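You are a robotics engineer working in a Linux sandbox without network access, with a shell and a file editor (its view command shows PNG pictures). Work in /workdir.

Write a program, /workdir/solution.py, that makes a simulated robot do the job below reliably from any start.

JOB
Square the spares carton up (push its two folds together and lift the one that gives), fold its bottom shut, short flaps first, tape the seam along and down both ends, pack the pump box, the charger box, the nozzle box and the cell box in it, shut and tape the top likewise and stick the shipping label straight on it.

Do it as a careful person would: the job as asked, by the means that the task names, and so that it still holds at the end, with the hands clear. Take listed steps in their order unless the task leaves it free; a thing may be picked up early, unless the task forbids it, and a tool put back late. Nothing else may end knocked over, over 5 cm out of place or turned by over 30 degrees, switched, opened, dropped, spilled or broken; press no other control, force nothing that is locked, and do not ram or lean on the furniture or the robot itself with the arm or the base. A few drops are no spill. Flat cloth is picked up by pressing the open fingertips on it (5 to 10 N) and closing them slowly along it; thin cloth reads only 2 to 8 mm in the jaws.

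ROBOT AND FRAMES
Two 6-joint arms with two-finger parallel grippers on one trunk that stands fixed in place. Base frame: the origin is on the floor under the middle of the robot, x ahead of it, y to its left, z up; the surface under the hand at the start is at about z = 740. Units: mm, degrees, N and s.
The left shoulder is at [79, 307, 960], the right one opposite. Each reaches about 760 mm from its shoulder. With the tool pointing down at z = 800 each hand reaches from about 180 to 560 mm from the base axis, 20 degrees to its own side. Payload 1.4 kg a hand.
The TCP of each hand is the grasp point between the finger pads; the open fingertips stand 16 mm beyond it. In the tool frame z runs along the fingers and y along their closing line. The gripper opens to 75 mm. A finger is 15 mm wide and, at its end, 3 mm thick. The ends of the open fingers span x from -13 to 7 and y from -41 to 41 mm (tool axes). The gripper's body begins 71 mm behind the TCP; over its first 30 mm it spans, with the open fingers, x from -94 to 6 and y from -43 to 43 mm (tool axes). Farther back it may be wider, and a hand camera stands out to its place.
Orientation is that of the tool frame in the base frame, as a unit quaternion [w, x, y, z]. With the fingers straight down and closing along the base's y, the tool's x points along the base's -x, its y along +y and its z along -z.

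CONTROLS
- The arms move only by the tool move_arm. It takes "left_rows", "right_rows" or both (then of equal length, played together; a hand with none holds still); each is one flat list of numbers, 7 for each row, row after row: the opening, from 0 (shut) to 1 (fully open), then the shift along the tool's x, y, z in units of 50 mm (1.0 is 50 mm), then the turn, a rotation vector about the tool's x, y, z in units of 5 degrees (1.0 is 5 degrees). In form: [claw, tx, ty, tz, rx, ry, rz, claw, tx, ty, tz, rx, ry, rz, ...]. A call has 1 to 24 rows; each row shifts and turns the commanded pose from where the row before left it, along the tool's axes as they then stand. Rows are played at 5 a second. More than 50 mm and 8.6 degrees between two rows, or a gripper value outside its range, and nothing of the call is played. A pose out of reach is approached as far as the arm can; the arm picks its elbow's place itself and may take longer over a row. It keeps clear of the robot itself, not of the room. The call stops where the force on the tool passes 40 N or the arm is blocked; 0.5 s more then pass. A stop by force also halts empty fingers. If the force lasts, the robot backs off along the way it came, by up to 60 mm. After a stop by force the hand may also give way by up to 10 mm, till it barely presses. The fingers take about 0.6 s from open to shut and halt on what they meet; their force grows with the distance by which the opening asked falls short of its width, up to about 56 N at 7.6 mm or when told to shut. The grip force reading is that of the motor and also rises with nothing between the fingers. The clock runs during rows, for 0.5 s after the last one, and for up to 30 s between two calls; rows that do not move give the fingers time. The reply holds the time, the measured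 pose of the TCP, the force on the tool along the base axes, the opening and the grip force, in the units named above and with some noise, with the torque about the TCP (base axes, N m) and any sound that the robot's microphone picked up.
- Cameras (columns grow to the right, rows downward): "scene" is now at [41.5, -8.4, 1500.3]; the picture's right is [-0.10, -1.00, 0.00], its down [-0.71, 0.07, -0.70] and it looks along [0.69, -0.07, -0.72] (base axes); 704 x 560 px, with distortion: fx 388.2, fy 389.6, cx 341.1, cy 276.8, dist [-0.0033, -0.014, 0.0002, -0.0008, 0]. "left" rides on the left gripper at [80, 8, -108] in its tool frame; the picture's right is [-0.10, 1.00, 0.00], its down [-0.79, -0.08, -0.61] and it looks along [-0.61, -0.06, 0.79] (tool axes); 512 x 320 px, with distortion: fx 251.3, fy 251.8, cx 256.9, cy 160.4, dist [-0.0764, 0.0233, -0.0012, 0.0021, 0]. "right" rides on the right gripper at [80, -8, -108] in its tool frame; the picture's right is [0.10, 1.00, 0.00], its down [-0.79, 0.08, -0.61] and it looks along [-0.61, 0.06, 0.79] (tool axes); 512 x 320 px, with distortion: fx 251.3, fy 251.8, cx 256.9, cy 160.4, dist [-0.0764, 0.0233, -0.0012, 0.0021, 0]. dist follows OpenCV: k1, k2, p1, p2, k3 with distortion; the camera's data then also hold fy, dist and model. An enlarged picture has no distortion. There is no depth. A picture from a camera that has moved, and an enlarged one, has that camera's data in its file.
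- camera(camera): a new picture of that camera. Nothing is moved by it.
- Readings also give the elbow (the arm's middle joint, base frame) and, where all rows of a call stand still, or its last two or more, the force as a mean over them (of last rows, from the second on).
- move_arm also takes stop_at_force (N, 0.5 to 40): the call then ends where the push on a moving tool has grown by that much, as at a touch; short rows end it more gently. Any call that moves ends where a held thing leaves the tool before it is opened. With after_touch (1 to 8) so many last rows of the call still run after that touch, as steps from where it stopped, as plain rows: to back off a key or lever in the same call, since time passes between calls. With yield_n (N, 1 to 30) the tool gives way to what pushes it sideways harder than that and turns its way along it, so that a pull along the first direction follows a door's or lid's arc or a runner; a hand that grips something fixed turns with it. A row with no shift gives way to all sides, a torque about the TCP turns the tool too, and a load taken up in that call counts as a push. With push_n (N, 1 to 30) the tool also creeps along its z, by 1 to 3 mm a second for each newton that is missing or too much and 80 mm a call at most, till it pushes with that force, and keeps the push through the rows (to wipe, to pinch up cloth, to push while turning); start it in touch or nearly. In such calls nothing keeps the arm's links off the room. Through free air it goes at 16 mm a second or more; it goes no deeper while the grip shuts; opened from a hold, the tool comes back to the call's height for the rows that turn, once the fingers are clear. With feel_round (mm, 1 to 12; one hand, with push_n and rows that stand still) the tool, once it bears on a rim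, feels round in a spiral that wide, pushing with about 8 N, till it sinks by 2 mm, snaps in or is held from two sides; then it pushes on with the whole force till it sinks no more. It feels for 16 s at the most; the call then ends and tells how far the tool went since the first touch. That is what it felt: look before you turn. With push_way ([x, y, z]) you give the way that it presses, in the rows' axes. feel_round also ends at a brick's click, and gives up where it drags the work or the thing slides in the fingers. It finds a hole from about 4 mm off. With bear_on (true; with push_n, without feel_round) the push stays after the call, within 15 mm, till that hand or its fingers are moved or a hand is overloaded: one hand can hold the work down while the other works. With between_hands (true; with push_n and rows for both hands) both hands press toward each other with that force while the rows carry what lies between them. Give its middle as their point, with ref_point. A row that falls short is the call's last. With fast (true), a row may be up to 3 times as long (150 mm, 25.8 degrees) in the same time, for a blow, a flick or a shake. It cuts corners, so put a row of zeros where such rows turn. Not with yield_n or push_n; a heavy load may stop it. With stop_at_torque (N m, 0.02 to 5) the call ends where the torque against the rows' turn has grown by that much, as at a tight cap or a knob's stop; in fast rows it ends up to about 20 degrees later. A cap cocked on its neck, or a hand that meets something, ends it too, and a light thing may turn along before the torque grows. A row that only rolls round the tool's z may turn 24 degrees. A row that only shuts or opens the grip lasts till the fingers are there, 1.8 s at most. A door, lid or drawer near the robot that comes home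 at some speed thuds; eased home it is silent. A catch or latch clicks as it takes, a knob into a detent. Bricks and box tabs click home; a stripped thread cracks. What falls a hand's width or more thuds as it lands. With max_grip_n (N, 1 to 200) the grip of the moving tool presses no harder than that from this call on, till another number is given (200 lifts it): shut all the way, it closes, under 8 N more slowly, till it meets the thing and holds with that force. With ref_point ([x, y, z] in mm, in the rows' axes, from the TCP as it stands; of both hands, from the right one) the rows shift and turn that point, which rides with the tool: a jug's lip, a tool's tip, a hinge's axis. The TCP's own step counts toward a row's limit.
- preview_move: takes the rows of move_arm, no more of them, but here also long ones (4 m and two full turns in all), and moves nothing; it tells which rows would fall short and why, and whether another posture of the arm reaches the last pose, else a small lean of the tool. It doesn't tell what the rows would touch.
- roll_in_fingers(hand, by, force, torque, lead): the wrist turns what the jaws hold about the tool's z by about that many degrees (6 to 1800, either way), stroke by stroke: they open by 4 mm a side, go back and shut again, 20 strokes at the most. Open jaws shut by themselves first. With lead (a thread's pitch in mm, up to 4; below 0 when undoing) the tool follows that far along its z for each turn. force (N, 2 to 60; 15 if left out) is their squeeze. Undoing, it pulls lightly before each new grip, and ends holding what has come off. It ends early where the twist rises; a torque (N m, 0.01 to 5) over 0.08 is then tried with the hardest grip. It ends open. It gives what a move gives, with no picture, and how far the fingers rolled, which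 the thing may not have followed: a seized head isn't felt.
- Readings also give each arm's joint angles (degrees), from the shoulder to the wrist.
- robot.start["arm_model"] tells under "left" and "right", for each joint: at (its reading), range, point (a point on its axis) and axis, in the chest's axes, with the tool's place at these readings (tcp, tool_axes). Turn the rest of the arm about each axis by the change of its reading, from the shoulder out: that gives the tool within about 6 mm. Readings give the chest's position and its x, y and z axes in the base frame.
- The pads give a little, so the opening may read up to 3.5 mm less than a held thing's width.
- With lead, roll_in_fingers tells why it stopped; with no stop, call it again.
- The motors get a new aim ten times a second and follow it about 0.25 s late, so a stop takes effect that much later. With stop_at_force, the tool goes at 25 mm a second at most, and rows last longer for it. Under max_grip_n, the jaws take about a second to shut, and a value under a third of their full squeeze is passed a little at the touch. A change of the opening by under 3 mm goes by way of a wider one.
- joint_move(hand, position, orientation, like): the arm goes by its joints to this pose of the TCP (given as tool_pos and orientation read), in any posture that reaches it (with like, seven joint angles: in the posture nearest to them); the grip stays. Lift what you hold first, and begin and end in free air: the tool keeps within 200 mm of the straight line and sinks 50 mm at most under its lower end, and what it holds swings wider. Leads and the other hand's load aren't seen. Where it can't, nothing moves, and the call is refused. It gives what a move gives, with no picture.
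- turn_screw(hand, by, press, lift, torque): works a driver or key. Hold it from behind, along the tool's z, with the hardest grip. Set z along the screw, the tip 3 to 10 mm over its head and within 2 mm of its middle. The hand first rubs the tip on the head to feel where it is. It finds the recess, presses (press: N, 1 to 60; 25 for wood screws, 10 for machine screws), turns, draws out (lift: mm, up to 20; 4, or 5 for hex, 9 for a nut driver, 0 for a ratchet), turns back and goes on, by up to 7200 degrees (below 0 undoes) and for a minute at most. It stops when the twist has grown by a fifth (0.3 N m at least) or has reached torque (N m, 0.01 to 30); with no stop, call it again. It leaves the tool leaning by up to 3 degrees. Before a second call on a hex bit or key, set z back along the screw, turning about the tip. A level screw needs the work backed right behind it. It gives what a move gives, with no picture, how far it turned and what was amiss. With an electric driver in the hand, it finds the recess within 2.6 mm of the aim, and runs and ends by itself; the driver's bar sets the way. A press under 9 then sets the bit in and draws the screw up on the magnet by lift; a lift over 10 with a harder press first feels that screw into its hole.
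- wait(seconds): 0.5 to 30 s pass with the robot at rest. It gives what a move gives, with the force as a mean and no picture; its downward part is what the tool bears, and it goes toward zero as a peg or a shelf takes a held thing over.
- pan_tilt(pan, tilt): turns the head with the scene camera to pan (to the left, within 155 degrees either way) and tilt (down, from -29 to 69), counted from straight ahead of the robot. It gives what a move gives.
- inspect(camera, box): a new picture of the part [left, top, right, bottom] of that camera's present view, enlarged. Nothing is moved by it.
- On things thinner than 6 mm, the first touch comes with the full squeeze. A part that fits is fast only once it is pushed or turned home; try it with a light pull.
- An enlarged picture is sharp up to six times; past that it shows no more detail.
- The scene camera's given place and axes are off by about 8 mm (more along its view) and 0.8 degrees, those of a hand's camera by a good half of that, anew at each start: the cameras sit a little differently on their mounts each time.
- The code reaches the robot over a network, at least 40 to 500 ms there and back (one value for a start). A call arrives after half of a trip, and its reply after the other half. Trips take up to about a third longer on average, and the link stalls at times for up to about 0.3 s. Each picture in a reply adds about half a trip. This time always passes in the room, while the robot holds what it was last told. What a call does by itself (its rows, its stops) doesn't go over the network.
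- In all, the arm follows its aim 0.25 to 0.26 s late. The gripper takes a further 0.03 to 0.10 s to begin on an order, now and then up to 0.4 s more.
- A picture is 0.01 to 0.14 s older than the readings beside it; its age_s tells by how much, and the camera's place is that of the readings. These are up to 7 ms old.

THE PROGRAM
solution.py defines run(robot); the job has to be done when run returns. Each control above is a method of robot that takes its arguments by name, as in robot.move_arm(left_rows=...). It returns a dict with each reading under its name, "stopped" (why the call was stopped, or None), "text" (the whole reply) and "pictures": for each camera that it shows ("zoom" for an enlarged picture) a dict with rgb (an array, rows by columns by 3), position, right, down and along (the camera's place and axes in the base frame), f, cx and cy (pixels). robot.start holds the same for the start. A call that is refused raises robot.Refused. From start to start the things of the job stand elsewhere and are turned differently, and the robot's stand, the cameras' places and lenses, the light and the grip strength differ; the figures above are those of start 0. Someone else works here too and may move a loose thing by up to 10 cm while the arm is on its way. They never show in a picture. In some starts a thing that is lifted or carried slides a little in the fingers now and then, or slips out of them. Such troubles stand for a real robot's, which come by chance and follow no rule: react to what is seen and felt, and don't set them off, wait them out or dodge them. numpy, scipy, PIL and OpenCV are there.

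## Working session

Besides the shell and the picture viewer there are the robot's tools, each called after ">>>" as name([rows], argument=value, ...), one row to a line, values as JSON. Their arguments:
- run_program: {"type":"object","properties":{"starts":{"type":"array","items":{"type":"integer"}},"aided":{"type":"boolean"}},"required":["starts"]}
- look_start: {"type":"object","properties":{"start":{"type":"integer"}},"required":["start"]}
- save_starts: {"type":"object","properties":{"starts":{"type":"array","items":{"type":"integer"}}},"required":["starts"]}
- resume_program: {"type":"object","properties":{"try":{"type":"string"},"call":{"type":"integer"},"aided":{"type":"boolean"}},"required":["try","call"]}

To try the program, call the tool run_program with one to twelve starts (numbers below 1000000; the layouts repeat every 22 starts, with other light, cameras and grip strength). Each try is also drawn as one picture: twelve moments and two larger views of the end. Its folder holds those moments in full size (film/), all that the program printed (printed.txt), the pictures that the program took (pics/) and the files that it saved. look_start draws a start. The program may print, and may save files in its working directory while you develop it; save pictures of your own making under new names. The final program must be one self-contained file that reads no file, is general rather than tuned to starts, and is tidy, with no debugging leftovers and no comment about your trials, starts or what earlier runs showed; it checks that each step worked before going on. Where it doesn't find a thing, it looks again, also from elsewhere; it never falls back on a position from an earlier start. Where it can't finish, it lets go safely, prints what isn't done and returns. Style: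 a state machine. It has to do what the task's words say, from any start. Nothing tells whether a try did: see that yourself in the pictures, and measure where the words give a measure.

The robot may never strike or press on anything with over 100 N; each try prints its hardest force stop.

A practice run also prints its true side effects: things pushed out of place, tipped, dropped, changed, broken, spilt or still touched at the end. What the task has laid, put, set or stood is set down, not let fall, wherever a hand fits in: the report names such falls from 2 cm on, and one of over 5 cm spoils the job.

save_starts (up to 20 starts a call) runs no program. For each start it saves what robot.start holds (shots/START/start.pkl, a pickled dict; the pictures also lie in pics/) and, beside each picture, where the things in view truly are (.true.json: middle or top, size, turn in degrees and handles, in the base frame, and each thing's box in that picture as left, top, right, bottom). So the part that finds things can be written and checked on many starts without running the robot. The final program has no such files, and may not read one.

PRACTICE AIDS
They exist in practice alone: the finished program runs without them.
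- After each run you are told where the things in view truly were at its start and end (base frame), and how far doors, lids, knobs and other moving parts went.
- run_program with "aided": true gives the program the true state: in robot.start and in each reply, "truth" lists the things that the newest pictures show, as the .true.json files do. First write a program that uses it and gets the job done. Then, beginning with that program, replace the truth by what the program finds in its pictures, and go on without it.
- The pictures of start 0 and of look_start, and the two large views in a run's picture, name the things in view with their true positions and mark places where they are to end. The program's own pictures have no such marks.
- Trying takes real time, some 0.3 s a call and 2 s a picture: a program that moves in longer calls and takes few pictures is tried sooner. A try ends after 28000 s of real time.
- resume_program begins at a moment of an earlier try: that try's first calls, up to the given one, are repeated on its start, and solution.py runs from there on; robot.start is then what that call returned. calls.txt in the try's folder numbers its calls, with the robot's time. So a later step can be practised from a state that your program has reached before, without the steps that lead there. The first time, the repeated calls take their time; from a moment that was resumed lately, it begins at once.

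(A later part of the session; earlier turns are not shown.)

```bash
cd /workdir; ls; wc -l src/*.py; ls runs | tail -5; grep -n "def \|^class " src/6_job.py
```

```text
__pycache__
dev
log.txt
pics
runs
shots
solution.py
src
start0
   120 src/1_geom.py
   268 src/2_arm.py
   248 src/3_things.py
   118 src/4_body.py
   504 src/5_eyes.py
  1265 src/6_job.py
  2523 total
085_start3
085_start4
085_start5
085_start6
086_start1
40:class Roller:
43:    def __init__(self, body, carton, grip=TAPING_GRIP):
48:    def path(self, stations):
58:    def go(self, stations):
76:    def trace(self, station):
80:class InTheWay(Trouble):
83:    def __init__(self, name, balls):
88:class Job:
91:    def __init__(self, robot):
105:    def run(self):
110:    def step(self, state):
131:    def done(self, step):
134:    def give_up(self):
144:    def come_clear(self):
162:    def lay_leftovers(self):
175:    def room(self, but=None):
181:    def need_room(self, plans, limit=ROOMY, but=None):
191:    def may_move(self, name):
194:    def travel(self, arm, goal, but=None, pace=40.0):
203:    def approach(self, arm, goal):
209:    def look_round(self):
214:    def look_at(self, name, loose=()):
227:    def park(self, *arms):
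233:    def backed_off(self, arm, q, away, blocks, opening=None):
242:    def pair(self, what, left, right, left_choices=None, right_choices=None, swivel=(24, 24)):
259:    def note(self, what, plans):
262:    def engage(self, plans, away=(), but=None):
273:    def play(self, plans, what, steps=None, pace=8.0):
283:    def let_go(self, away):
289:    def feel_table(self, postures):
304:    def start(self):
313:    def survey(self):
325:    def calibrate_in_air(self):
335:    def calibrate_on_table(self):
345:    def postures_in_sight(self, arm, tips, berth, steepest=0):
359:    def show(self, arm, postures, count, on_table):
376:    def sink(self, arm, q):
386:    def work_spot(self, but=None):
397:    def at_the_folds(self, tube, aside, angle, squeeze, room=()):
406:    def plan_squeeze(self, tube, aside, but=None):
418:    def pop_open(self):
432:        def posture(angle, squeeze):
436:        def go_through(angles, squeezes, pace):
472:    def stop_at_foot(self, tubes, aside):
481:    def raise_walls(self):
490:        def plan(shove, aside):
517:    def square(self):
524:    def overbend(self):
534:        def plan(shove, aside):
565:    def plan_carry(self, start, end, rolls, ends):
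594:    def carry(self, plans, result):
605:    def stand(self):
616:    def lay_down(self):
627:    def fold_pair(self, sides, up, moment, angles):
632:        def plan(aside):
654:    def press_along(self, plans):
674:    def fold_short(self):
681:    def crease_short(self):
720:    def fold_long(self):
741:    def swivel_goal(self):
746:    def swivel_carton(self, yaw):
766:    def grip_cost(self, arm, name, thing, grip):
772:    def take(self, arm, name, grip):
785:    def close_on(self, arm, held):
795:    def forget(self, arm):
799:    def release(self, arm, play):
802:    def lay(self, arm, place, check=True):
815:    def pack(self):
833:    def bring_nearer(self, name, grips):
843:    def packing_grips(self, name):
846:    def lane(self, name):
851:    def leaning(self, place):
858:    def way_in(self, grip, place):
878:    def go_in(self, way):
883:    def go_down(self, way, offset):
897:    def come_out(self, way):
902:    def set_in(self, name, way, offset):
910:    def centre_pump(self):
937:    def make_room(self):
961:    def make_way(self, name, balls):
970:        def crowding(places):
977:    def free_room(self, name, places):
983:    def ferry(self, name, wish):
1014:    def drag_box(self, name):
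1026:    def drag(self, name, point, shift, force):
1042:    def gun_cost(self, gun, grip):
1045:    def gun_rest(self, avoid=None):
1059:    def move_gun(self, goal):
1068:    def fetch_gun(self):
1078:    def tape(self):
1110:    def put_gun_down(self):
1116:    def check_tape(self):
1126:    def put_gun_back(self):
1133:    def plan_taping(self, carton):
1161:    def fetch_label(self):
1191:    def stick_label(self):
1201:        def plan(aside):
1224:    def press_label(self):
1245:    def check_label(self):
1250:    def trace(self, *words):
1254:def total_cost(plans):
1258:def roomiest(plan, variants):
```

```bash
cd /workdir; sed -n 1,565p src/6_job.py
```

```text
# ---------------------------------------------------------------------------------------------- the job

PARKED = vec(-75, -25, 140, 0, 90, 0)  # both arms stand aside like this, out of the head camera's way
TABLE = Block(vec(600, 0, TABLE_Z - 40), EYE, vec(430, 1200, 40))
ROOMY = 6.0  # a plan that costs more than this is not tried
CARRY_YAW, TAPING_YAW = 2.0, 33.0  # how the carton is turned for lifting it, and for taping it
SELF_GUARD = 36.0  # how much farther the robot itself keeps a forearm from the other hand
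MOST_VISITS = 25
ASIDES = (68, -68)
RIGHT_UP = 2.5
RIGHT_SLANTS = (26, 29)
HARDEST = (16, 21, 26)
STEPS = ("square the carton up", "fold the bottom shut", "tape the bottom", "pack the boxes", "fold the top shut",
         "tape the top", "stick the label on")
AFTER_TROUBLE = {"pop_open": "square", "raise_walls": "square", "overbend": "square", "tape": "put_gun_down"}
Held = namedtuple("Held", "name grip origin")

# Where each box is set down: how far across the carton, and on what height. The first two are then pushed to
# the walls, where the hand itself is too wide to set them.
LANES = {"pump": (10, 0), "charger": (-22, 0), "nozzle": (5, -2), "cell": (5, 26)}
WRIST_LANE = -26.0  # the hand leans so that the wrist keeps to this lane, with its motor short of the far flap
LABEL_ASIDE = 43.0  # from the seam
PINCH = 17.0  # how much of the label lies between the fingers

# The roller's way over the carton: its place along the seam and above the top, the gun's forward tilt,
# and the roller's push along the seam and upward.
IN_SIGHT = [(-160, 80, 10, 0, 0)]
AT_THE_START = [(-160, -50, -25, 0, 0)]
UP_THE_END = [(-132, up, -25, 5.2, 0) for up in (-50, -50, -28, -7)]
ON_TO_THE_TOP = [(-140, -6, -25, 0, 0), (-140, 21, -22, 0, 0), (-108, 23, -8, 0, 0), (-108, 11, 0, 0, -5),
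                 (-108, 11, 0, 0, -7.5), (-80, 11, 0, 0, -7.5), (-50, 11, 0, 0, -7.5)]
ALONG_THE_TOP = [(-15, 11, 0, 0, -7.5), (20, 11, 5, 0, -7.5), (55, 11, 15, 0, -7.5), (85, 11, 29, 0, -7.5),
                 (105, 11, 41, 0, -7)]
OVER_THE_END = [(110, 17, 45, 0, 0), (143, 15, 50, 0, 0), (144, -13, 53, 0, 0)]
DOWN_THE_END = [(132, up, 53, -5.2, 0) for up in (-13, -13, -32, -50)]
CUTTING = [(133, -50, 45, -4, 0), (135, -50, 35, -3, 0), (138, -50, 25, -2, 0)]
OFF_THE_END = [(150, -44, 30, 0, 0), (170, 0, 30, 0, 0), (160, 60, 20, 0, 0)]


class Roller:
    """Takes the gun's roller over a carton, and learns on the way where that really is."""

    def __init__(self, body, carton, grip=TAPING_GRIP):
        self.body, self.arm, self.carton, self.grip = body, body.right, carton, grip
        self.shift = np.zeros(3)  # from where the carton is seen to where it is felt, in its own axes
        self.aim_off = np.zeros(3)  # what makes up for the arm's sag and friction

    def path(self, stations):
        """The arm's joints for some stations, without and with the push."""
        arm, carton, free, pressing = self.arm, self.carton, [], []
        for along, up, tilt, *push in stations:
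            axes = taping_axes(carton.along, tilt)
            roller = carton.top + carton.axes @ (vec(0, along, up) + self.shift + self.aim_off)
            free.append(arm.joints(*self.grip.tool_pose(roller - axes @ ROLLER, axes)))
            pressing.append(free[-1] + arm.give(free[-1], roller, carton.axes @ vec(0, *push)))
        return np.array(free), np.array(pressing)

    def go(self, stations):
        """Goes through stations; tells whether tape was heard being laid."""
        self.body.sounds, touches = "", 0
        for station in stations:
            free, pressing = self.path([station])
            self.body.move({self.arm: self.arm.bearing(free) + pressing - free}, pace=8.0, settle=1)
            centre, axes = self.grip.thing_pose(*self.arm.pose())
            miss = (centre + axes @ ROLLER - self.carton.top) @ self.carton.axes - vec(0, *station[:2]) - self.shift
            pushing = np.sign(vec(0, *station[3:]))
            touches += pushing.any()
            if miss @ pushing < 18:  # else it has run over an edge
                self.shift += (0.8 if touches < 3 else 0.25) * miss * np.abs(pushing)
            self.aim_off -= 0.5 * miss.clip(-12, 12) * (pushing == 0)
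            self.trace(station)
            if np.abs(miss * (pushing == 0)).max() > 28:
                raise Trouble("the gun is held up")
        return "rip" in self.body.sounds

    def trace(self, station):
        pass


class InTheWay(Trouble):
    """The gun or a box lies where the hands, given as balls, have to go."""

    def __init__(self, name, balls):
        super().__init__(f"the {name} is in the way")
        self.name, self.balls = name, balls


class Job:
    """The state machine: each state does one step and names the next."""

    def __init__(self, robot):
        self.body = Body(robot)
        self.left, self.right = self.body.arms
        self.eyes = Eyes(self.body)
        self.carton = self.gun_home = self.label = self.leaflet = self.table = self.spot = None
        self.lying = {}  # the gun and the boxes, as long as they lie on the table
        self.lost = set()  # those of them that have to be looked for anew
        self.packed = {}
        self.label_slant = 0.0  # how the fingers are turned on the label
        self.held = {}  # for each hand that holds something
        self.rest = dict.fromkeys(self.body.arms, PARKED)
        self.to_do = list(STEPS)
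        self.visits = Counter()

    def run(self):
        state = self.start
        while state:
            state = self.step(state)

    def step(self, state):
        """Runs one state. After trouble the hands come clear and the state looks and tries again."""
        name = state.__name__
        self.visits[name] += 1
        if self.visits[name] > MOST_VISITS:
            return self.give_up()
        try:
            if self.lying and state != self.survey:
                self.look_round()
                self.lay_leftovers()
            try:
                return state()
            except InTheWay as trouble:
                print(f"{name}: {trouble}")
                self.make_way(trouble.name, trouble.balls)
                return state
        except (Trouble, self.body.robot.Refused) as trouble:
            print(f"{name}: {trouble}")
            self.come_clear()
            return getattr(self, AFTER_TROUBLE.get(name, name))

    def done(self, step):
        self.to_do = list(STEPS[STEPS.index(step) + 1:])

    def give_up(self):
        """Lays down what the hands hold and tells what is left undone."""
        for arm, held in list(self.held.items()):
            try:
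                self.lay(arm, held.origin, check=False)
            except Trouble as trouble:
                print(f"the {held.name} is still in the {arm.name} hand: {trouble}")
        self.come_clear()
        print("Not done: " + "; ".join(self.to_do))

    def come_clear(self):
        """Takes the push off, draws the hands back and parks them; what has slipped from them counts as lost."""
        for arm, held in list(self.held.items()):
            if arm.width < held.grip.width - 6:
                self.forget(arm)
                self.lying[held.name] = held.origin
                self.lost.add(held.name)
        busy = [arm for arm in self.body.arms if np.abs(arm.told - self.rest[arm]).max() > 8]
        for arm in busy:
            self.body.reset(arm)
        for arm in busy:
            try:
                back = UP - arm.pose()[1][:, 2]
                self.body.move({arm: arm.bearing(arm.nudged(arm.read, back * 30))}, pace=10.0)
                self.park(arm)
            except Trouble as trouble:
                print(f"the {arm.name} arm did not come clear: {trouble}")

    def lay_leftovers(self):
        """Lays down what a hand was carrying when trouble came."""
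        if self.left in self.held:
            name, _, origin = self.held[self.left]
            self.ferry(name, lambda places: np.linalg.norm(places.centre - origin.centre, axis=-1) / 200)
        if self.right in self.held and self.held[self.right].name != "gun":
            self.lay(self.right, self.held[self.right].origin)
            self.park()
        if self.right in self.held and self.held[self.right].grip in CARRYING_GRIPS:
            self.move_gun(self.gun_rest())

    # ---- the room, and getting about in it

    def room(self, but=None):
        """Everything that stands about, apart from the carton and from the thing named."""
        beside = Block(vec(500, self.table[1, 1] + 325, TABLE_Z), EYE, vec(330, 300, 50))  # whatever lies next to the table
        blocks = [TABLE, beside] + leaflet_blocks(*self.leaflet) + [feeder_block(self.label)]
        return blocks + [block for name, thing in self.lying.items() if name != but for block in blocks_of(thing)]

    def need_room(self, plans, limit=ROOMY, but=None):
        """Makes sure that plans are roomy enough to be tried."""
        gaps = {name: min(arm.clearance(plan.free, blocks_of(thing), opening=0).min() for arm, plan in plans.items())
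                for name, thing in self.lying.items() if name != but}
        tightest = min(gaps, key=gaps.get, default=None)
        if tightest and gaps[tightest] < (4 if total_cost(plans) < limit else 12) and self.may_move(tightest):
            raise InTheWay(tightest, thinned(np.vstack([arm.balls(plan.free, 0)[0] for arm, plan in plans.items()])))
        if total_cost(plans) > limit:
            raise Trouble("no room for the hands")

    def may_move(self, name):
        return self.visits["moving the " + name] < 2 and not self.held

    def travel(self, arm, goal, but=None, pace=40.0):
        """Takes one arm to goal through free air."""
        other = self.body.other(arm)
        blocks = self.room(but) + self.carton.blocks()
        way = arm.route(goal, blocks, other.balls()[0])
        if way is None:
            raise Trouble(f"no way for the {arm.name} arm")
        self.body.move({arm: arm.bearing(way)}, pace=pace if arm.load is NO_LOAD else 25.0)

    def approach(self, arm, goal):
        """Takes one arm close to the things, and makes sure that none has been moved meanwhile."""
        self.travel(arm, goal)
        for name in self.eyes.missing(self.lying | {"carton": self.carton}):
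            raise Trouble(f"the {name} is no longer where it was")

    def look_round(self):
        for name in self.lost.union(self.eyes.missing(self.lying | {"carton": self.carton})):
            self.look_at(name)
            self.lost.discard(name)

    def look_at(self, name, loose=()):
        """Finds the carton, the gun or a box where it is now; loose names the flaps to be measured."""
        if name == "carton":
            standing = isinstance(self.carton, Carton)
            self.carton = self.eyes.carton(self.carton, loose) if standing else self.eyes.tube(self.carton)
            return self.carton
        if name == "gun":
            self.lying[name] = self.eyes.gun(self.lying.get(name))
        else:
            others = [self.carton] + [self.lying[key] for key in self.lying if key == "gun"]
            self.lying[name] = self.eyes.box(name, self.lying.get(name), others)
        return self.lying[name]

    def park(self, *arms):
        """An empty hand goes aside; one that holds something goes back to where it lifted that."""
        for arm in arms or self.body.arms:
            if np.abs(arm.told - self.rest[arm]).max() > 8:
                self.travel(arm, self.rest[arm])

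    def backed_off(self, arm, q, away, blocks, opening=None):
        """The roomiest posture a little way back from a touch."""
        back = -arm.pose(q)[1][:, 2]
        shifts = [unit(way) * far for way in (away, away + back, away + UP, away + back + UP, 3 * away + back)
                  for far in (18, 30, 45)]
        choices = np.array([move(q, shift) for move in (arm.shifted, arm.nudged) for shift in shifts])
        gained, bent = (arm.tip(choices) - arm.tip(q)) @ away, np.abs(choices - q).max(1)
        return choices[np.argmin(arm.cost(choices, choices, blocks, opening=opening) + 3 * np.exp(-gained / 6) + bent / 300)]

    def pair(self, what, left, right, left_choices=None, right_choices=None, swivel=(24, 24)):
        """Plans both hands' touches so that they keep clear of each other; whichever first is better."""
        jobs = {self.left: (left, left_choices, swivel[0]), self.right: (right, right_choices, swivel[1])}
        best = None
        for first, second in (self.body.arms, self.body.arms[::-1]):
            touches, choices, turn_limit = jobs[first]
            plans = {first: first.plan(touches, choices, swivel=turn_limit)}
            others = [thinned(first.balls(q, touch.opening)[0]) for q, touch in zip(plans[first].free, touches)]
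            touches, choices, turn_limit = jobs[second]
            plans[second] = second.plan(touches, choices, others, turn_limit)
            if best is None or total_cost(plans) < total_cost(best):
                best = plans
            if total_cost(best) < 1:
                break
        self.what = what
        return best

    def note(self, what, plans):
        pass

    def engage(self, plans, away=(), but=None):
        """Brings the hands to just short of their first touch, then on to it."""
        self.note(getattr(self, "what", ""), plans); self.what = ""
        self.need_room(plans, but=but)
        for arm, plan in plans.items():
            touch = plan.touches[0]
            arm.opening = arm.width = touch.opening
            way = away[arm] if arm in away else -touch.into
            self.approach(arm, self.backed_off(arm, plan.free[0], way, touch.blocks, touch.opening))
        self.body.move({arm: plan.free[0] for arm, plan in plans.items()}, pace=8.0)

    def play(self, plans, what, steps=None, pace=8.0):
        """Makes the planned touches, or those of them that steps numbers, one after the other."""
        for k in steps or range(len(next(iter(plans.values())).free)):
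            aims = {}
            for arm, plan in plans.items():
                arm.opening, give = plan.touches[k].opening, plan.pressing[k] - plan.free[k]
                aims[arm] = plan.free[k] + give * WRIST_GIVE / max(WRIST_GIVE, abs(give[3]))
            self.body.move(aims, pace=pace)
            self.trace(what, k)

    def let_go(self, away):
        """Takes the push off and backs each hand off, in the direction given for it."""
        self.body.move({arm: arm.read for arm in away}, pace=10.0, settle=1)
        blocks = self.room() + self.carton.blocks()
        self.body.move({arm: self.backed_off(arm, arm.told, way, blocks) for arm, way in away.items()}, pace=10.0)

    def feel_table(self, postures):
        """Sets the fingertips on the table, lifts them a hair and tells how far off each arm's height is."""
        down = {}
        for arm, q in postures.items():
            place, axes = arm.pose(q)
            down[arm] = arm.shifted(q, UP * (TABLE_Z + 2 - (place + axes @ FINGERTIP)[2]))
< truncated lines 295-298 >
...e("table", *level.values())
        self.body.move({arm: arm.shifted(q, UP * (level[arm] + 2)) for arm, q in down.items()}, pace=6.0)
        return {arm: offset + 2 for arm, offset in level.items()}

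    # ---- the states

    def start(self):
        """Parks the hands, shut, where they hide nothing."""
        self.body.move({arm: arm.told for arm in self.body.arms}, settle=0)
        for arm in self.body.arms:
            self.body.reset(arm)
            arm.opening = 0.0
        self.body.move(dict.fromkeys(self.body.arms, PARKED), pace=40.0)
        return self.survey

    def survey(self):
        """Finds everything on the table; anew after each stage of the calibration."""
        self.leaflet, self.table = self.eyes.table()
        self.label = self.eyes.label(self.label)
        for name in ("carton", "gun", *BOX_SIZES):
            self.look_at(name)
        if not self.eyes.sightings:
            return self.calibrate_in_air
        if not any(sighting[-1] for sighting in self.eyes.sightings):
            return self.calibrate_on_table
        return self.square

    def calibrate_in_air(self):
        """Shows each hand's fingertips to the camera in many postures."""
        chance = np.random.default_rng(self.visits["calibrate_in_air"])
        for arm in self.body.arms:
            low, high = vec(300, -220 + 200 * arm.side, 890), vec(600, 240 + 120 * arm.side, 1000)
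            self.show(arm, self.postures_in_sight(arm, chance.uniform(low, high, (3000, 3)), 50), 14, False)
        if self.eyes.calibrate() < 18:
            raise Trouble("the camera and the arms do not agree")
        return self.survey

    def calibrate_on_table(self):
        """Shows the fingertips as they rest on the table, which ties the camera and the arms to its height."""
        chance, (near, far) = np.random.default_rng(self.visits["calibrate_on_table"]), self.table
        spots = np.column_stack([chance.uniform(near + 20, far - 20, (90000, 2)), np.full((90000, 2), (TABLE_Z, 0))])
        spots = spots[gaps_to_blocks(spots, self.room()[1:] + self.carton.blocks()) > 25, :3]
        for arm in self.body.arms:
            self.show(arm, self.postures_in_sight(arm, spots, 16, 55), 4, True)
        self.eyes.calibrate()
        return self.survey

    def postures_in_sight(self, arm, tips, berth, steepest=0):
        """Roomy postures with the fingertips at some of these points, where the camera sees them from the side."""
        axes = arm.any_axes(arm.base + AHEAD)
        axes = axes[-axes[:, 2, 2] >= cos_sin(steepest)[1]]
        swing = np.degrees(np.arctan2(*(tips - arm.base).T[1::-1]))
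        axes = yawed(swing) @ axes[np.random.default_rng(0).integers(len(axes), size=len(tips))]
        q, sight = arm.joints(tips - axes @ FINGERTIP, axes), unit(self.eyes.wide.place - tips)
        able = (arm.play_left(q) > 12) & (q[:, 3] > -35) & (np.abs((sight * axes[..., 2]).sum(1)) < 0.72)
        q, tips, sight = q[able][:2500], tips[able][:2500], sight[able][:2500]
        balls, need = arm.balls(q, 0.0)
        apart = np.linalg.norm(np.cross(balls[..., :3] - tips[:, None], sight[:, None]), axis=-1) - balls[..., 3]
        q = q[(apart[:, need > 0.6].min(1) > 24) & (arm.clearance(q, [TABLE]) > 14)]
        return q[arm.berth(q, self.room()[1:] + self.carton.blocks(), self.body.other(arm).balls()[0]) > berth]

    def show(self, arm, postures, count, on_table):
        """Gathers count sightings of the fingertips, in postures as unlike each other as may be."""
        picks = [0][:len(postures)]
        while len(picks) < min(2 * count, len(postures)):
            picks.append(cdist(postures * JOINT_TRAVEL, postures[picks] * JOINT_TRAVEL).min(1).argmax())
        first, spare, seen = list(postures[picks[:count]]), list(postures[picks[count:]]), 0
        while seen < count and first + spare:
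            q = first.pop(cdist([arm.read], first).argmin()) if first else spare.pop(0)
            if on_table:
                self.approach(arm, arm.shifted(q, UP * 40))
                seen += self.sink(arm, q) and self.eyes.sight(arm, True)
                self.body.move({arm: arm.shifted(q, UP * 40)})
            else:
                self.travel(arm, q)
                seen += self.eyes.sight(arm)
        self.park(arm)

    def sink(self, arm, q):
        """Lowers the fingertips from above q until they sink no further; tells whether that happened."""
        height = math.inf
        for depth in range(0, 31, 7):
            self.body.move({arm: arm.shifted(q, -UP * depth)}, pace=6.0)
            if height - arm.tip()[2] < 2:
                return True
            height = arm.tip()[2]
        return False

    def work_spot(self, but=None):
        """Where the carton is to stand: short of the leaflet, between the boxes (but one) and the gun."""
        x = np.clip(420, self.leaflet[0] - 235, self.leaflet[0] - 195)
        for y in range(-150, -330, -10):
            ring = Carton(x, y, TAPING_YAW, True).blocks()
            corners = np.vstack([box_corners(self.lying[name]) for name in BOX_SIZES if name != but])
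            if gaps_to_blocks(np.column_stack([corners, 0 * corners[:, 0]]), ring).min() > 25 \
                    and y + 100 < corners[:, 1].min():
                break
        return vec(x, y)

    def at_the_folds(self, tube, aside, angle, squeeze, room=()):
        """The touches that push the folds together while the right one is lifted to angle."""
        fold = tube.foot + tube.along * (HALF_LENGTH - 1) + tube.ahead * aside - UP
        lifted = tube.bent(angle).on_wall(-1, 168)[0] + tube.ahead * aside + UP * RIGHT_UP
        line = unit(fold - lifted)
        hold = -tube.along * squeeze * (line @ tube.along) - UP * np.clip(squeeze * 0.6 - 1, 0, 9)
        return {self.left: Touch(fold, -tube.along, hold, room, how=ANYHOW),
                self.right: Touch(lifted, tube.along, line * squeeze, room, how=ANYHOW)}

    def plan_squeeze(self, tube, aside, but=None):
        room = self.room(but)[1:] + [TABLE._replace(centre=TABLE.centre - UP * 2)]
        first, last = (self.at_the_folds(tube, aside, *numbers, room) for numbers in ((0, 22), (60, 3)))
        plans = {}
        for arm, slants in ((self.left, (22, 28, 33)), (self.right, RIGHT_SLANTS)):
            way = first[arm].into
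            choices = [tool_axes(turn(tube.along, -forward) @ (way * math.tan(math.radians(slant)) - UP), way * sign)
                       for slant, forward, sign in itertools.product(slants, range(-10, 41, 5), (1, -1))]
            run_up = first[arm]._replace(point=first[arm].point - way * 24)
            plans[arm] = arm.plan([run_up, first[arm], last[arm]], np.array(choices), swivel=0)
        return plans

    def pop_open(self):
        """Pushes the two folds together and lifts the right one until the creases give."""
        tube, body = self.carton, self.body
        shoves = (0, 30, 60, 90) if self.visits["dragging the carton"] < 2 else (0,)
        shove, aside = min(itertools.product(shoves, ASIDES), key=lambda option: option[0] / 80 + total_cost(
            self.plan_squeeze(tube.bent(0, option[0]), option[1], "gun")))
        if shove:
            self.drag("carton", tube.foot - tube.along * 40 + UP * 9, -tube.along * shove, 5.0)
            return self.square
        plans = self.plan_squeeze(tube, aside)
        self.note("pop %d" % aside, plans)
        self.need_room(plans, 2 * ROOMY)
        inward, level = {arm: plan.touches[0].into for arm, plan in plans.items()}, dict.fromkeys(plans, 0.0)

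        def posture(angle, squeeze):
            return {arm: arm.touching(touch._replace(point=touch.point + UP * level[arm]), arm.pose(plans[arm].free[0])[1])[1]
                    for arm, touch in self.at_the_folds(tube, aside, angle, squeeze).items()}

        def go_through(angles, squeezes, pace):
            steps = [posture(*numbers) for numbers in zip(angles, squeezes)]
            body.move({arm: [step[arm] for step in steps] for arm in plans}, pace=pace, jolts=0)
            self.trace("pop", angles[-1], max(squeezes), body.span())
            return body.span()

        beside = {arm: arm.shifted(q, -inward[arm] * 24) for arm, q in posture(0.0, 0.0).items()}
        for arm, q in beside.items():
            arm.opening = 0.0
            self.approach(arm, arm.shifted(q, UP * 40))
        level = self.feel_table(beside)
        self.lost.update(BOX_SIZES)
        body.move(posture(0.0, 0.0), pace=5.0, settle=0)
        flat = go_through((0, 0, 0), (3, 6, 9), 6.0)
        if flat < 2 * (HALF_LENGTH + HALF_WIDTH) - 30:
            raise Trouble("a finger has slipped off its fold")
        for hardest in HARDEST:
            angles = range(0, 31, 6)
            if go_through(angles, np.interp(angles, (12, 30), (hardest, 11)), 16.0) < flat - 6:
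                break
            go_through((15, 0), (9, 9), 12.0)
        else:
            go_through((0,), (0,), 10.0)
            raise Trouble("the creases do not give")
        for angle, squeeze in ((36, 11.0), (42, 10.0), (48, 9.0), (54, 8.0), (60, 3.0)):
            if self.right.push(self.right.tip()) @ unit(self.left.tip() - self.right.tip()) < 0.6 * squeeze:
                break
            go_through((angle,), (squeeze,), 10.0)
        go_through((min(60, angle + 9),), (3,), 12.0)
        body.wait(4)
        go_through((20,), (0,), 10.0)
        self.carton = tube.bent(20)
        body.move({arm: arm.shifted(arm.told, UP * 25 - inward[arm] * 35) for arm in plans}, pace=10.0)
        self.park()
        return self.square

    def stop_at_foot(self, tubes, aside):
        """The touches of the left fingertip as a stop at the foot of the walls, while they pass through tubes."""
        touches = []
        for tube in tubes:
            steep = np.interp(tube.angle, (40, 60), (0, 1))
            foot = tube.foot + tube.along * (HALF_LENGTH + 1) + tube.ahead * aside + UP * 2 + tube.slope() * 9 * steep
            touches.append(Touch(foot, -tube.along, -tube.along * 2 - UP * 2.5 * (1 - steep), self.room() + tube.blocks()))
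        return touches

    def raise_walls(self):
        """The edge of the right fingers pushes the top fold toward the left finger, till the walls lean over that.

        Where the boxes leave the left hand too little room, it shoves the carton away from them meanwhile.
        """
        tube, room = self.carton, self.room()
        angles = np.linspace(tube.angle - 4, 112, 9)
        pushes = [turn(tube.ahead, max(-23, 8 - 0.42 * angle)) @ tube.along for angle in angles]

        def plan(shove, aside):
            tubes = [tube.bent(angle, np.interp(angle, (45, 100), (0, shove))) for angle in angles]
            options = []
            for forward in (0, 15, 30, 45):
                downs = [turn(push, -forward) @ np.cross(push, tube.ahead) for push in pushes]
                edge = []
                for bent, push, down in zip(tubes, pushes, downs):
                    fold = bent.on_wall(-1, 2 * HALF_WIDTH + CARD / 2)[0] + tube.ahead * aside
                    tip = fold + down * np.clip(fold[2] - TABLE_Z - 12, 8, 28) - push * 6
                    edge.append(Touch(tip, np.zeros(3), push * (2.5 if bent.angle < 60 else 1.8), room, how=ANYHOW))
                choices = [tool_axes(down, np.cross(down, push))[None] for push, down in zip(pushes, downs)]
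                options.append((self.right.plan(edge, choices).cost + forward / 200, edge, choices))
            _, edge, choices = min(options, key=lambda option: option[0])
            return self.pair("raise", self.stop_at_foot(tubes, aside), edge, None, choices), tubes

        plans, tubes = roomiest(plan, itertools.product((30, 70, 110), (0, -34, 34)))
        self.engage(plans, {self.right: UP * 0.5 - tube.along})
        self.play(plans, "raise")
        self.body.wait(6)
        back = [self.right.shifted(q, tubes[-1].foot - bent.foot) for q, bent in zip(plans[self.right].free, tubes)
                if bent.angle > 70][::-1]
        self.body.move({self.left: [plans[self.left].free[-1]] * len(back), self.right: back}, pace=8.0)
        self.carton = tubes[-1].bent(60)
        self.let_go({self.left: tube.along, self.right: UP * 0.5 - tube.along})
        self.park()
        return self.square

    def square(self):
        """Chooses the next step by how far the carton stands open."""
        tube = self.look_at("carton")
        if tube.angle > 85 or tube.shut:
            return self.stand
        return self.pop_open if tube.angle < 5 else self.raise_walls if tube.angle < 45 else self.overbend

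    def overbend(self):
        """The right fingers straddle the top fold and bend the walls so far past square that they spring back to it.

        Once the walls lean over, pressing down bends them on, and the left finger is no longer needed as a stop.
        """
        tube, room = self.carton, self.room()
        angles = [tube.angle, *np.linspace(tube.angle, 103, 5), 114, 125, 135, 135, 122, 108, 94]
        downs = [0, *np.linspace(0.5, 4, 5), 4, 4, 4, 7, 2, 1, 0]
        pushes = [0, 1.5, 2, 2, 2, 1.5, 1, 1, 1, 2, 0, 0, 0]

        def plan(shove, aside):
            shoves = np.interp(range(len(angles)), (1, 5), (0, shove))
            tubes, fork, choices = [tube.bent(*numbers) for numbers in zip(angles, shoves)], [], []
            for bent, down, push in zip(tubes, downs, pushes):
                on_wall = bent.on_wall(-1, 2 * HALF_WIDTH - 29)[0] + tube.ahead * aside
                on_top = bent.foot + bent.slope() * 2 * HALF_WIDTH - tube.along * (HALF_LENGTH - 29) + UP * CARD / 2
                across = on_top + tube.ahead * aside - on_wall
                into = unit(np.cross(across, tube.ahead))
                fork.append(Touch(on_wall + across / 2, into, tube.along * push - UP * down, room + bent.blocks(),
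                                  np.linalg.norm(across) + (0 if fork else 16), how=ANYHOW))
                choices.append(np.array([tool_axes(turn(across, forward) @ into, across * sign)
                                         for forward in range(-60, 61, 10) for sign in (1, -1)]))
            stop = self.stop_at_foot(tubes[:6] + tubes[5:6] * 7, aside)
            return self.pair("square", stop, fork, None, choices, (24, 11)), tubes

        to_the_spot = np.clip(tube.foot[1] - self.work_spot()[1], -60, 0)
        plans, tubes = roomiest(plan, itertools.product(to_the_spot + vec(0, 30, 60, 90), (0, -30, 30)))
        self.engage(plans)
        self.play(plans, "square", range(6))
        self.carton = tubes[5]
        del plans[self.left]
        self.let_go({self.left: tube.along})
        self.park(self.left)
        self.play(plans, "square", range(6, 10))
        self.body.wait(6)
        self.play(plans, "square", range(10, 13))
        self.carton = tubes[-1]
        self.let_go({self.right: UP - tube.along})
        self.park()
        return self.square

    def plan_carry(self, start, end, rolls, ends):
```

```bash
cd /workdir; cat dev/t75.py; cat dev/build.py; cat dev/hooks.py
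```

```text
exec(open('/workdir/dev/t60.py').read().split("\nif __name__")[0])
import builtins,glob,re,time;pr=builtins.print
for run in sorted(glob.glob('/workdir/runs/085*')):
    run=run.split('/')[-1];job=loadjob(run,('pop_open',0));t0=time.time()
    pr(run,cstr(job.carton))
    for aside in (68,-68,0):
        pr('   ',aside,*['%5.1f/%4.1f/%4.1f '%(min(99,p[job.left].cost),min(99,p[job.right].cost),min(99,job.plan_squeeze(job.carton.bent(0,s),aside)[job.right].cost)) for s in (0,30,60,90) for p in [job.plan_squeeze(job.carton.bent(0,s),aside,'gun')]])
pr(time.time()-t0)
#!/usr/bin/env python3
"""build.py [final] [KEY=value ...]; at=RUN:state[:k] prints the call to resume from"""
import sys,glob,pickle,py_compile,os
src=''.join(open(f).read() for f in sorted(glob.glob('/workdir/src/[0-9]*.py')))
if 'final' in sys.argv:
    open('/workdir/solution.py','w').write(src.rstrip()+'\n')
else:
    o=dict(LOOKS='True',CALFROM='None',RESUME='None',STATE='None',UNTIL='None',VERBOSE='()',MAXREP='9',RECOVER='2');extra=''
    for a in sys.argv[1:]:
        k,v=a.split('=',1)
        if k=='at':
            run,st,*n=v.split(':');run=os.path.basename(sorted(glob.glob('/workdir/runs/'+run+'*'),key=len)[0])
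            t=[x[0] for x in pickle.load(open(f'/workdir/runs/{run}/states.pkl','rb')) if x[1]==st][int(n[0]) if n else 0]
            c=[l.split() for l in open(f'/workdir/runs/{run}/calls.txt')];c=[x for x in c if x and x[0].isdigit() and float(x[1])<=t+0.051]
            print('resume',run,'call',c[-1][0],c[-1][1],t);o['RESUME']=repr(run)
        elif k=='x': extra+=open('/workdir/dev/'+v).read()
        elif k in('STATE','UNTIL','CALFROM'): o[k]=repr(v)
        elif k=='VERBOSE': o[k]='True' if v=='1' else repr(tuple(v.split(',')))
        else: o[k]=v
    open('/workdir/solution.py','w').write(src+''.join(f'{k}={v}\n' for k,v in o.items())+open('/workdir/dev/hooks.py').read()+extra)
py_compile.compile('/workdir/solution.py',doraise=True)
# ================= DEV HOOKS
import pickle, time, builtins
LOG=[]
def print(*a,**k):
    if not LOG: LOG.append(open('log.txt','w'))
    builtins.print(*a,**k,file=LOG[0],flush=True)
    t=' '.join(map(str,a))
    if len(a)==1 and not k and t[:1] not in ' +-T' and '(' not in t[:4] or t.startswith(('The ','Not done')): builtins.print(int(NOW[0]),t[:70])
NOW=[0]
np.set_printoptions(precision=1,suppress=True,linewidth=190)
class Proxy:
    def __init__(s,r): s.r=r;s.start=r.start;s.Refused=r.Refused;s.truth={};s.t=r.start.get('t',0);s.n=0;s.last=r.start;s.eat(r.start)
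    def eat(s,x):
        s.t=NOW[0]=x.get('t',s.t);s.last=x
        if 'truth' in x:
            T=x['truth'];T=T['things'] if isinstance(T,dict) else T
            s.fresh=set()
            for t in T: s.truth[t['name']]=dict(t,at=s.t)
        if x.get('stopped'): print('  !! stop',s.t,x['stopped'][:75],x.get('left_contact_force'),x.get('right_contact_force'))
        for l in x.get('text','').split('\n'):
            if 'out of reach' in l: print('  !!',l[:200])
        return x
    def __getattr__(s,k):
        f=getattr(s.r,k)
        def g(**kw): s.n+=1;return s.eat(f(**kw))
        return g
def dump(o,seen):
    if isinstance(o,(Proxy,)): return ('@proxy',)
    if isinstance(o,View): return None
    if o is NO_LOAD: return ('@noload',)
    if o is TAPING_GRIP: return ('@tg',)
    if isinstance(o,Grip) and o in CARRYING_GRIPS: return ('@cg',CARRYING_GRIPS.index(o))
    if isinstance(o,Arm) and id(o) in seen: return ('@arm',o.name)
    if isinstance(o,Body) and id(o) in seen: return ('@body',)
    if isinstance(o,tuple) and hasattr(o,'_fields'): return ('@nt',type(o).__name__,[dump(v,seen) for v in o])
    if isinstance(o,Counter): return o
    if isinstance(o,dict): return ('@dict',[(dump(k,seen),dump(v,seen)) for k,v in o.items()])
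    if isinstance(o,(list,tuple)): return ('@'+type(o).__name__,[dump(v,seen) for v in o])
    if type(o).__module__==Job.__module__ and hasattr(o,'__dict__'):
        seen.add(id(o));return ('@obj',type(o).__name__,{k:dump(v,seen) for k,v in o.__dict__.items()})
    return o
def undump(o,job,proxy):
    if not(isinstance(o,tuple) and o and isinstance(o[0],str) and o[0][0]=='@'): return o
    u=lambda v:undump(v,job,proxy);k=o[0]
    if k=='@proxy': return proxy
    if k=='@noload': return NO_LOAD
    if k=='@tg': return TAPING_GRIP
    if k=='@cg': return CARRYING_GRIPS[o[1]]
    if k=='@arm': return getattr(job.body,o[1])
    if k=='@body': return job.body
    if k=='@nt': return globals()[o[1]](*map(u,o[2]))
    if k=='@dict': return {u(a):u(b) for a,b in o[1]}
    if k=='@list': return [u(v) for v in o[1]]
    if k=='@tuple': return tuple(u(v) for v in o[1])
    C=globals()[o[1]]
    x={'Job':job,'DevJob':job,'Body':job.body,'Eyes':job.eyes,'DevEyes':job.eyes}.get(o[1]) or (getattr(job.body,o[2]['name']) if o[1]=='Arm' else C.__new__(C))
    for a,b in o[2].items(): setattr(x,a,u(b))
    return x
def tval(P,n):
    t=P.truth.get(n);return t
def true_carton(P,guess):
    t={k[14:]:v for k,v in P.truth.items() if k.startswith('spares carton') and 'centre' in v};c=lambda n:vec(*t[n]['centre'])
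    if isinstance(guess,Tube):
        w=max((k for k in t if k.endswith('wall')),key=lambda k:t[k]['at']);ang=t[w]['now'] if 'back' not in w else 180-t[w]['now']
        if guess.shut:
            f=t[''];yaw=guess.yaw+wrap(f['yaw']+90-guess.yaw,90);return Tube(*c('')[:2],yaw,90,True)
        if '' in t: return Tube(*c('')[:2],t['']['yaw']+90,ang)
        k=Tube(0,0,heading(c('left top flap')-c('left bottom flap')),ang)
        return Tube(*(c('back wall')-k.slope()*2*HALF_WIDTH)[:2],k.yaw,ang)
    up='top' if not guess.stilts else 'bottom';new=max(v['at'] for v in t.values())
    if t['']['at']<new-0.01: print('   (front wall is old)')
    yaw=guess.yaw+wrap(t['']['yaw']+90-guess.yaw,180);ex=yawed(yaw)[:,0];m=1 if (c('')-guess.centre)@ex<0 else -1
    C=c('')+ex*m*HALF_WIDTH;names={'left':'left','right':'right','front':'near' if m>0 else 'far','back':'far' if m>0 else 'near'}
    fl=dict(guess.flaps)
    for k,n in names.items():
        if f'{k} {up} flap' in t: fl[n]=t[f'{k} {up} flap']['now']
    return Carton(*C[:2],yaw,guess.stilts,fl)
def cstr(c):
    if isinstance(c,Tube): return 'tube %s yaw %.1f ang %.1f'%(c.foot[:2],c.yaw,c.angle)
    return 'carton %s yaw %.1f '%(c.centre[:2],c.yaw)+' '.join('%s %.0f'%(k[0],v) for k,v in c.flaps.items())
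def brief(P):
    t={k[14:]:v for k,v in P.truth.items() if k.startswith('spares carton') and 'centre' in v}
    if not t: return ''
    new=max(v['at'] for v in t.values());t={k:v for k,v in t.items() if v['at']==new}
    s=' '.join('%s=%g'%(''.join(w[0] for w in k.split()),v['now']) for k,v in sorted(t.items()) if 'now' in v and abs(v['now'])>2.5 and k not in('back wall','right wall'))
    f=t.get('');return (('%s y%g t%g '%(f['centre'],f['yaw'],f['tilt'])) if f else '')+s+(' (old)' if new<P.t-0.01 else '')
def cs(c): return np.r_[c.foot[:2],c.yaw,c.angle] if isinstance(c,Tube) else np.r_[c.centre[:2],c.yaw,list(c.flaps.values())]
class DevEyes(Eyes):
    def tr(s,n):
        P=s.body.robot;t=P.truth.get(n);return t if t and t['at']>=P.t-0.01 else None
    def err(s,n,c,yaw,dy=0,per=180):
        t=s.tr(n);return '%s(%.0f %.0f %.0f%s)'%(n[:3],*(c[:2]-vec(*t['centre'][:2])),wrap(yaw-t['yaw']-dy,per),' TILT%g'%t['tilt'] if t.get('tilt') else '') if t else '%s[%.0f %.0f %.0f]'%(n[:3],*c[:2],yaw)
    def view(s,*a,**k):
        v=Eyes.view(s,*a,**k);s.dev_view=v;return v
    def table(s):
        r=Eyes.table(s);print('  table',vec(*r[0]),r[1].ravel(),end=' ');return r
    def label(s,g): l=Eyes.label(s,g);print(s.err('shipping label',l.centre,heading(l.axes[:,0]),90,360),end=' ');return l
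    def stuck_label(s,c):
        l=Eyes.stuck_label(s,c);print('  label',(l.centre-c.top)@c.axes,'%.1f'%wrap(heading(l.axes[:,0])-c.yaw-90,180),s.err('shipping label',l.centre,heading(l.axes[:,0]),90));return l
    def gun(s,g): r=Eyes.gun(s,g);print(s.err('red tape gun',r.centre,r.yaw,0,360),end=' ');return r
    def box(s,n,g,but=()): r=Eyes.box(s,n,g,but);print(s.err(n+' box',r.centre,heading(r.axes[:,0])),end='\n' if n=='cell' else ' ');return r
    def packed_box(s,n,g,c):
        r=Eyes.packed_box(s,n,g,c);print('  packed',r and s.err(n+' box',r.centre,heading(r.axes[:,0])));return r
    def told(s,g,c):
        try: e='err %s'%(cs(c)-cs(true_carton(s.body.robot,g or c))).round().astype(int)
        except Exception: e=''
        print('  see',cstr(c),e,end='\n' if g else ' ')
        if LOOKS: pickle.dump((dump(g,set()),dump(c,set()),dict(s.body.robot.truth),s.mount,s.tone,s.body.robot.last['pictures']['zoom'],s.dev_view.clear.astype(np.uint8)),open('see_%06.1f.pkl'%s.body.robot.t,'wb'))
        return c
    def carton(s,g,loose=()): return s.told(g,Eyes.carton(s,g,loose))
    def tube(s,g): return s.told(g,Eyes.tube(s,g))
    def sight(s,arm,on_table=False):
        p=arm.tip();ok=Eyes.sight(s,arm,on_table);d=np.linalg.norm(arm.tip()-p);print(('T' if on_table else '+') if ok else '-',end='%.1f'%d if d>.5 else '');return ok
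    def taped(s,c):
        r=Eyes.taped(s,c);v=s.dev_view;print('  tape',np.array([v.share(v.coloured('tape'),[p]) for p in c.seam_patches()]));return r
    def missing(s,things):
        r=Eyes.missing(s,things)
        if r: print('  missing',r)
        return r
    def calibrate(s):
        m=Eyes.calibrate(s);print(' cal %d'%m,s.mount,*(['%s %s %s'%(a.base-Arm(a.name).base,rotation_vector(a.tilt)[:2],a.offsets) for a in s.body.arms] if s.sightings[-1][-1] else []));return m
class Halt(Exception): pass
class DevJob(Job):
    def come_clear(s):
        s.troubles=getattr(s,'troubles',0)+1
        if s.troubles>RECOVER: raise Halt()
        Job.come_clear(s)
    def note(s,what,plans):
        print('  plan',what,' '.join('%s %.2f (%d,%d)-(%d,%d)'%(a.name[0],p.cost,*[v for R in(a.pose(p.free[0])[1],a.pose(p.free[-1])[1]) for v in(heading(R[:,2]),-math.degrees(math.asin(R[2,2]*.99999)))]) for a,p in plans.items()))
    def trace(s,*w):
        if w[0]=='gun':
            A=s.right;o,G=TAPING_GRIP.thing_pose(*A.pose());c,R=w[1].thing_pose(*A.pose());t=s.eyes.tr('red tape gun');ax=s.carton.axes
            print('  gun seen-model roller',(c+R@ROLLER-o-G@ROLLER)@ax,'rot',rotation_vector(R@G.T)@ax,'true-seen',t and (t['centre']-c)@ax)
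            return
        if w[0]=='pop' and (VERBOSE is True or 'pop' in VERBOSE):
            print('   ',*['%.1f'%x if isinstance(x,float) else x for x in w],*['%s tip%s F%s lag %.0f/%.0f/%.0f'%(a.name[0],a.tip(),a.push(a.tip()),np.linalg.norm(a.pose(a.told)[0]-a.pose()[0]),np.linalg.norm(rotation_vector(a.pose(a.told)[1].T@a.pose()[1])),np.abs(a.told-a.read).max()) for a in s.body.arms],brief(s.body.robot));return
        if w[0] in('grip','set','load') and w[1]!='gun' and (VERBOSE is True or w[0] in VERBOSE):
            A=[a for a in s.body.arms if np.abs(a.told-PARKED).max()>8][-1];t=s.body.robot.truth.get(w[1]+' box');p,R=A.pose()
            if t: print('   ',*w,'tcp',p,'box-in-tool',(vec(*t['centre'])-p)@R,'dyaw %.1f'%wrap(t['yaw']-heading(R[:,0]),180),'tilt',t.get('tilt'),'F',A.push(p),'' if t['at']==s.body.robot.t else 'old')
            return
        if VERBOSE is True or w[0] in VERBOSE: print('   ',*['%.1f'%x if isinstance(x,float) else x for x in w],*['%s%s'%(a.name[0],a.push(a.tip())) for a in s.body.arms if np.abs(a.told-PARKED).max()>8],brief(s.body.robot))
def roll_trace(s,st):
    A=s.arm;o,G=s.grip.thing_pose(*A.pose());ro=o+G@ROLLER;c=s.carton;r=lambda v:' '.join('%.0f'%x for x in v)
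    print('    roll',r(st),'|',r((ro-c.top)@c.axes),'| F',A.push(ro)@c.axes,'sh',r(s.shift),'| ao',r(s.aim_off),s.body.robot.last.get('heard') or '',brief(s.body.robot)[:26])
Roller.trace=roll_trace
def patch(job):
    if CALFROM:
        d=pickle.load(open(CALFROM,'rb'));job.eyes.sightings=[(getattr(job.body,s[0]),*s[1:]) for s in d];job.eyes.calibrate()
    if job.eyes.table_top is None: job.eyes.table_top=job.table
    job.eyes.head=None;job.eyes.turn_head(HEAD)
def run(robot):
    P=Proxy(robot);job=DevJob(P)
    job.eyes=DevEyes(job.body)
    state=job.start;saves=[]
    if RESUME:
        saves=[x for x in pickle.load(open(f'/workdir/runs/{RESUME}/states.pkl','rb')) if x[0]<=P.t+0.05]
        t,name,d,truth=saves.pop();undump(d,job,P);P.truth=truth|P.truth;state=getattr(job,STATE or name);job.body.take(robot.start);patch(job);print('resume',t,P.t,name)
    n=0;count={}
    try:
        while state and state.__name__!=UNTIL:
            saves.append((P.t,state.__name__,dump(job,set()),dict(P.truth)));pickle.dump(saves,open('states.pkl','wb'))
            count[state.__name__]=count.get(state.__name__,0)+1
            if count[state.__name__]>MAXREP+8*(state.__name__=='pack'): print('too many '+state.__name__);break
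            print('==',state.__name__,int(P.t),end=' ' if VERBOSE==() else '\n')
            state=job.step(state)
    except Halt: print('HALT')
    except Exception: import traceback;print('CRASH',1);builtins.print(traceback.format_exc()[-600:])
    saves.append((P.t,state.__name__ if state else 'end',dump(job,set()),dict(P.truth)));pickle.dump(saves,open('states.pkl','wb'))
```

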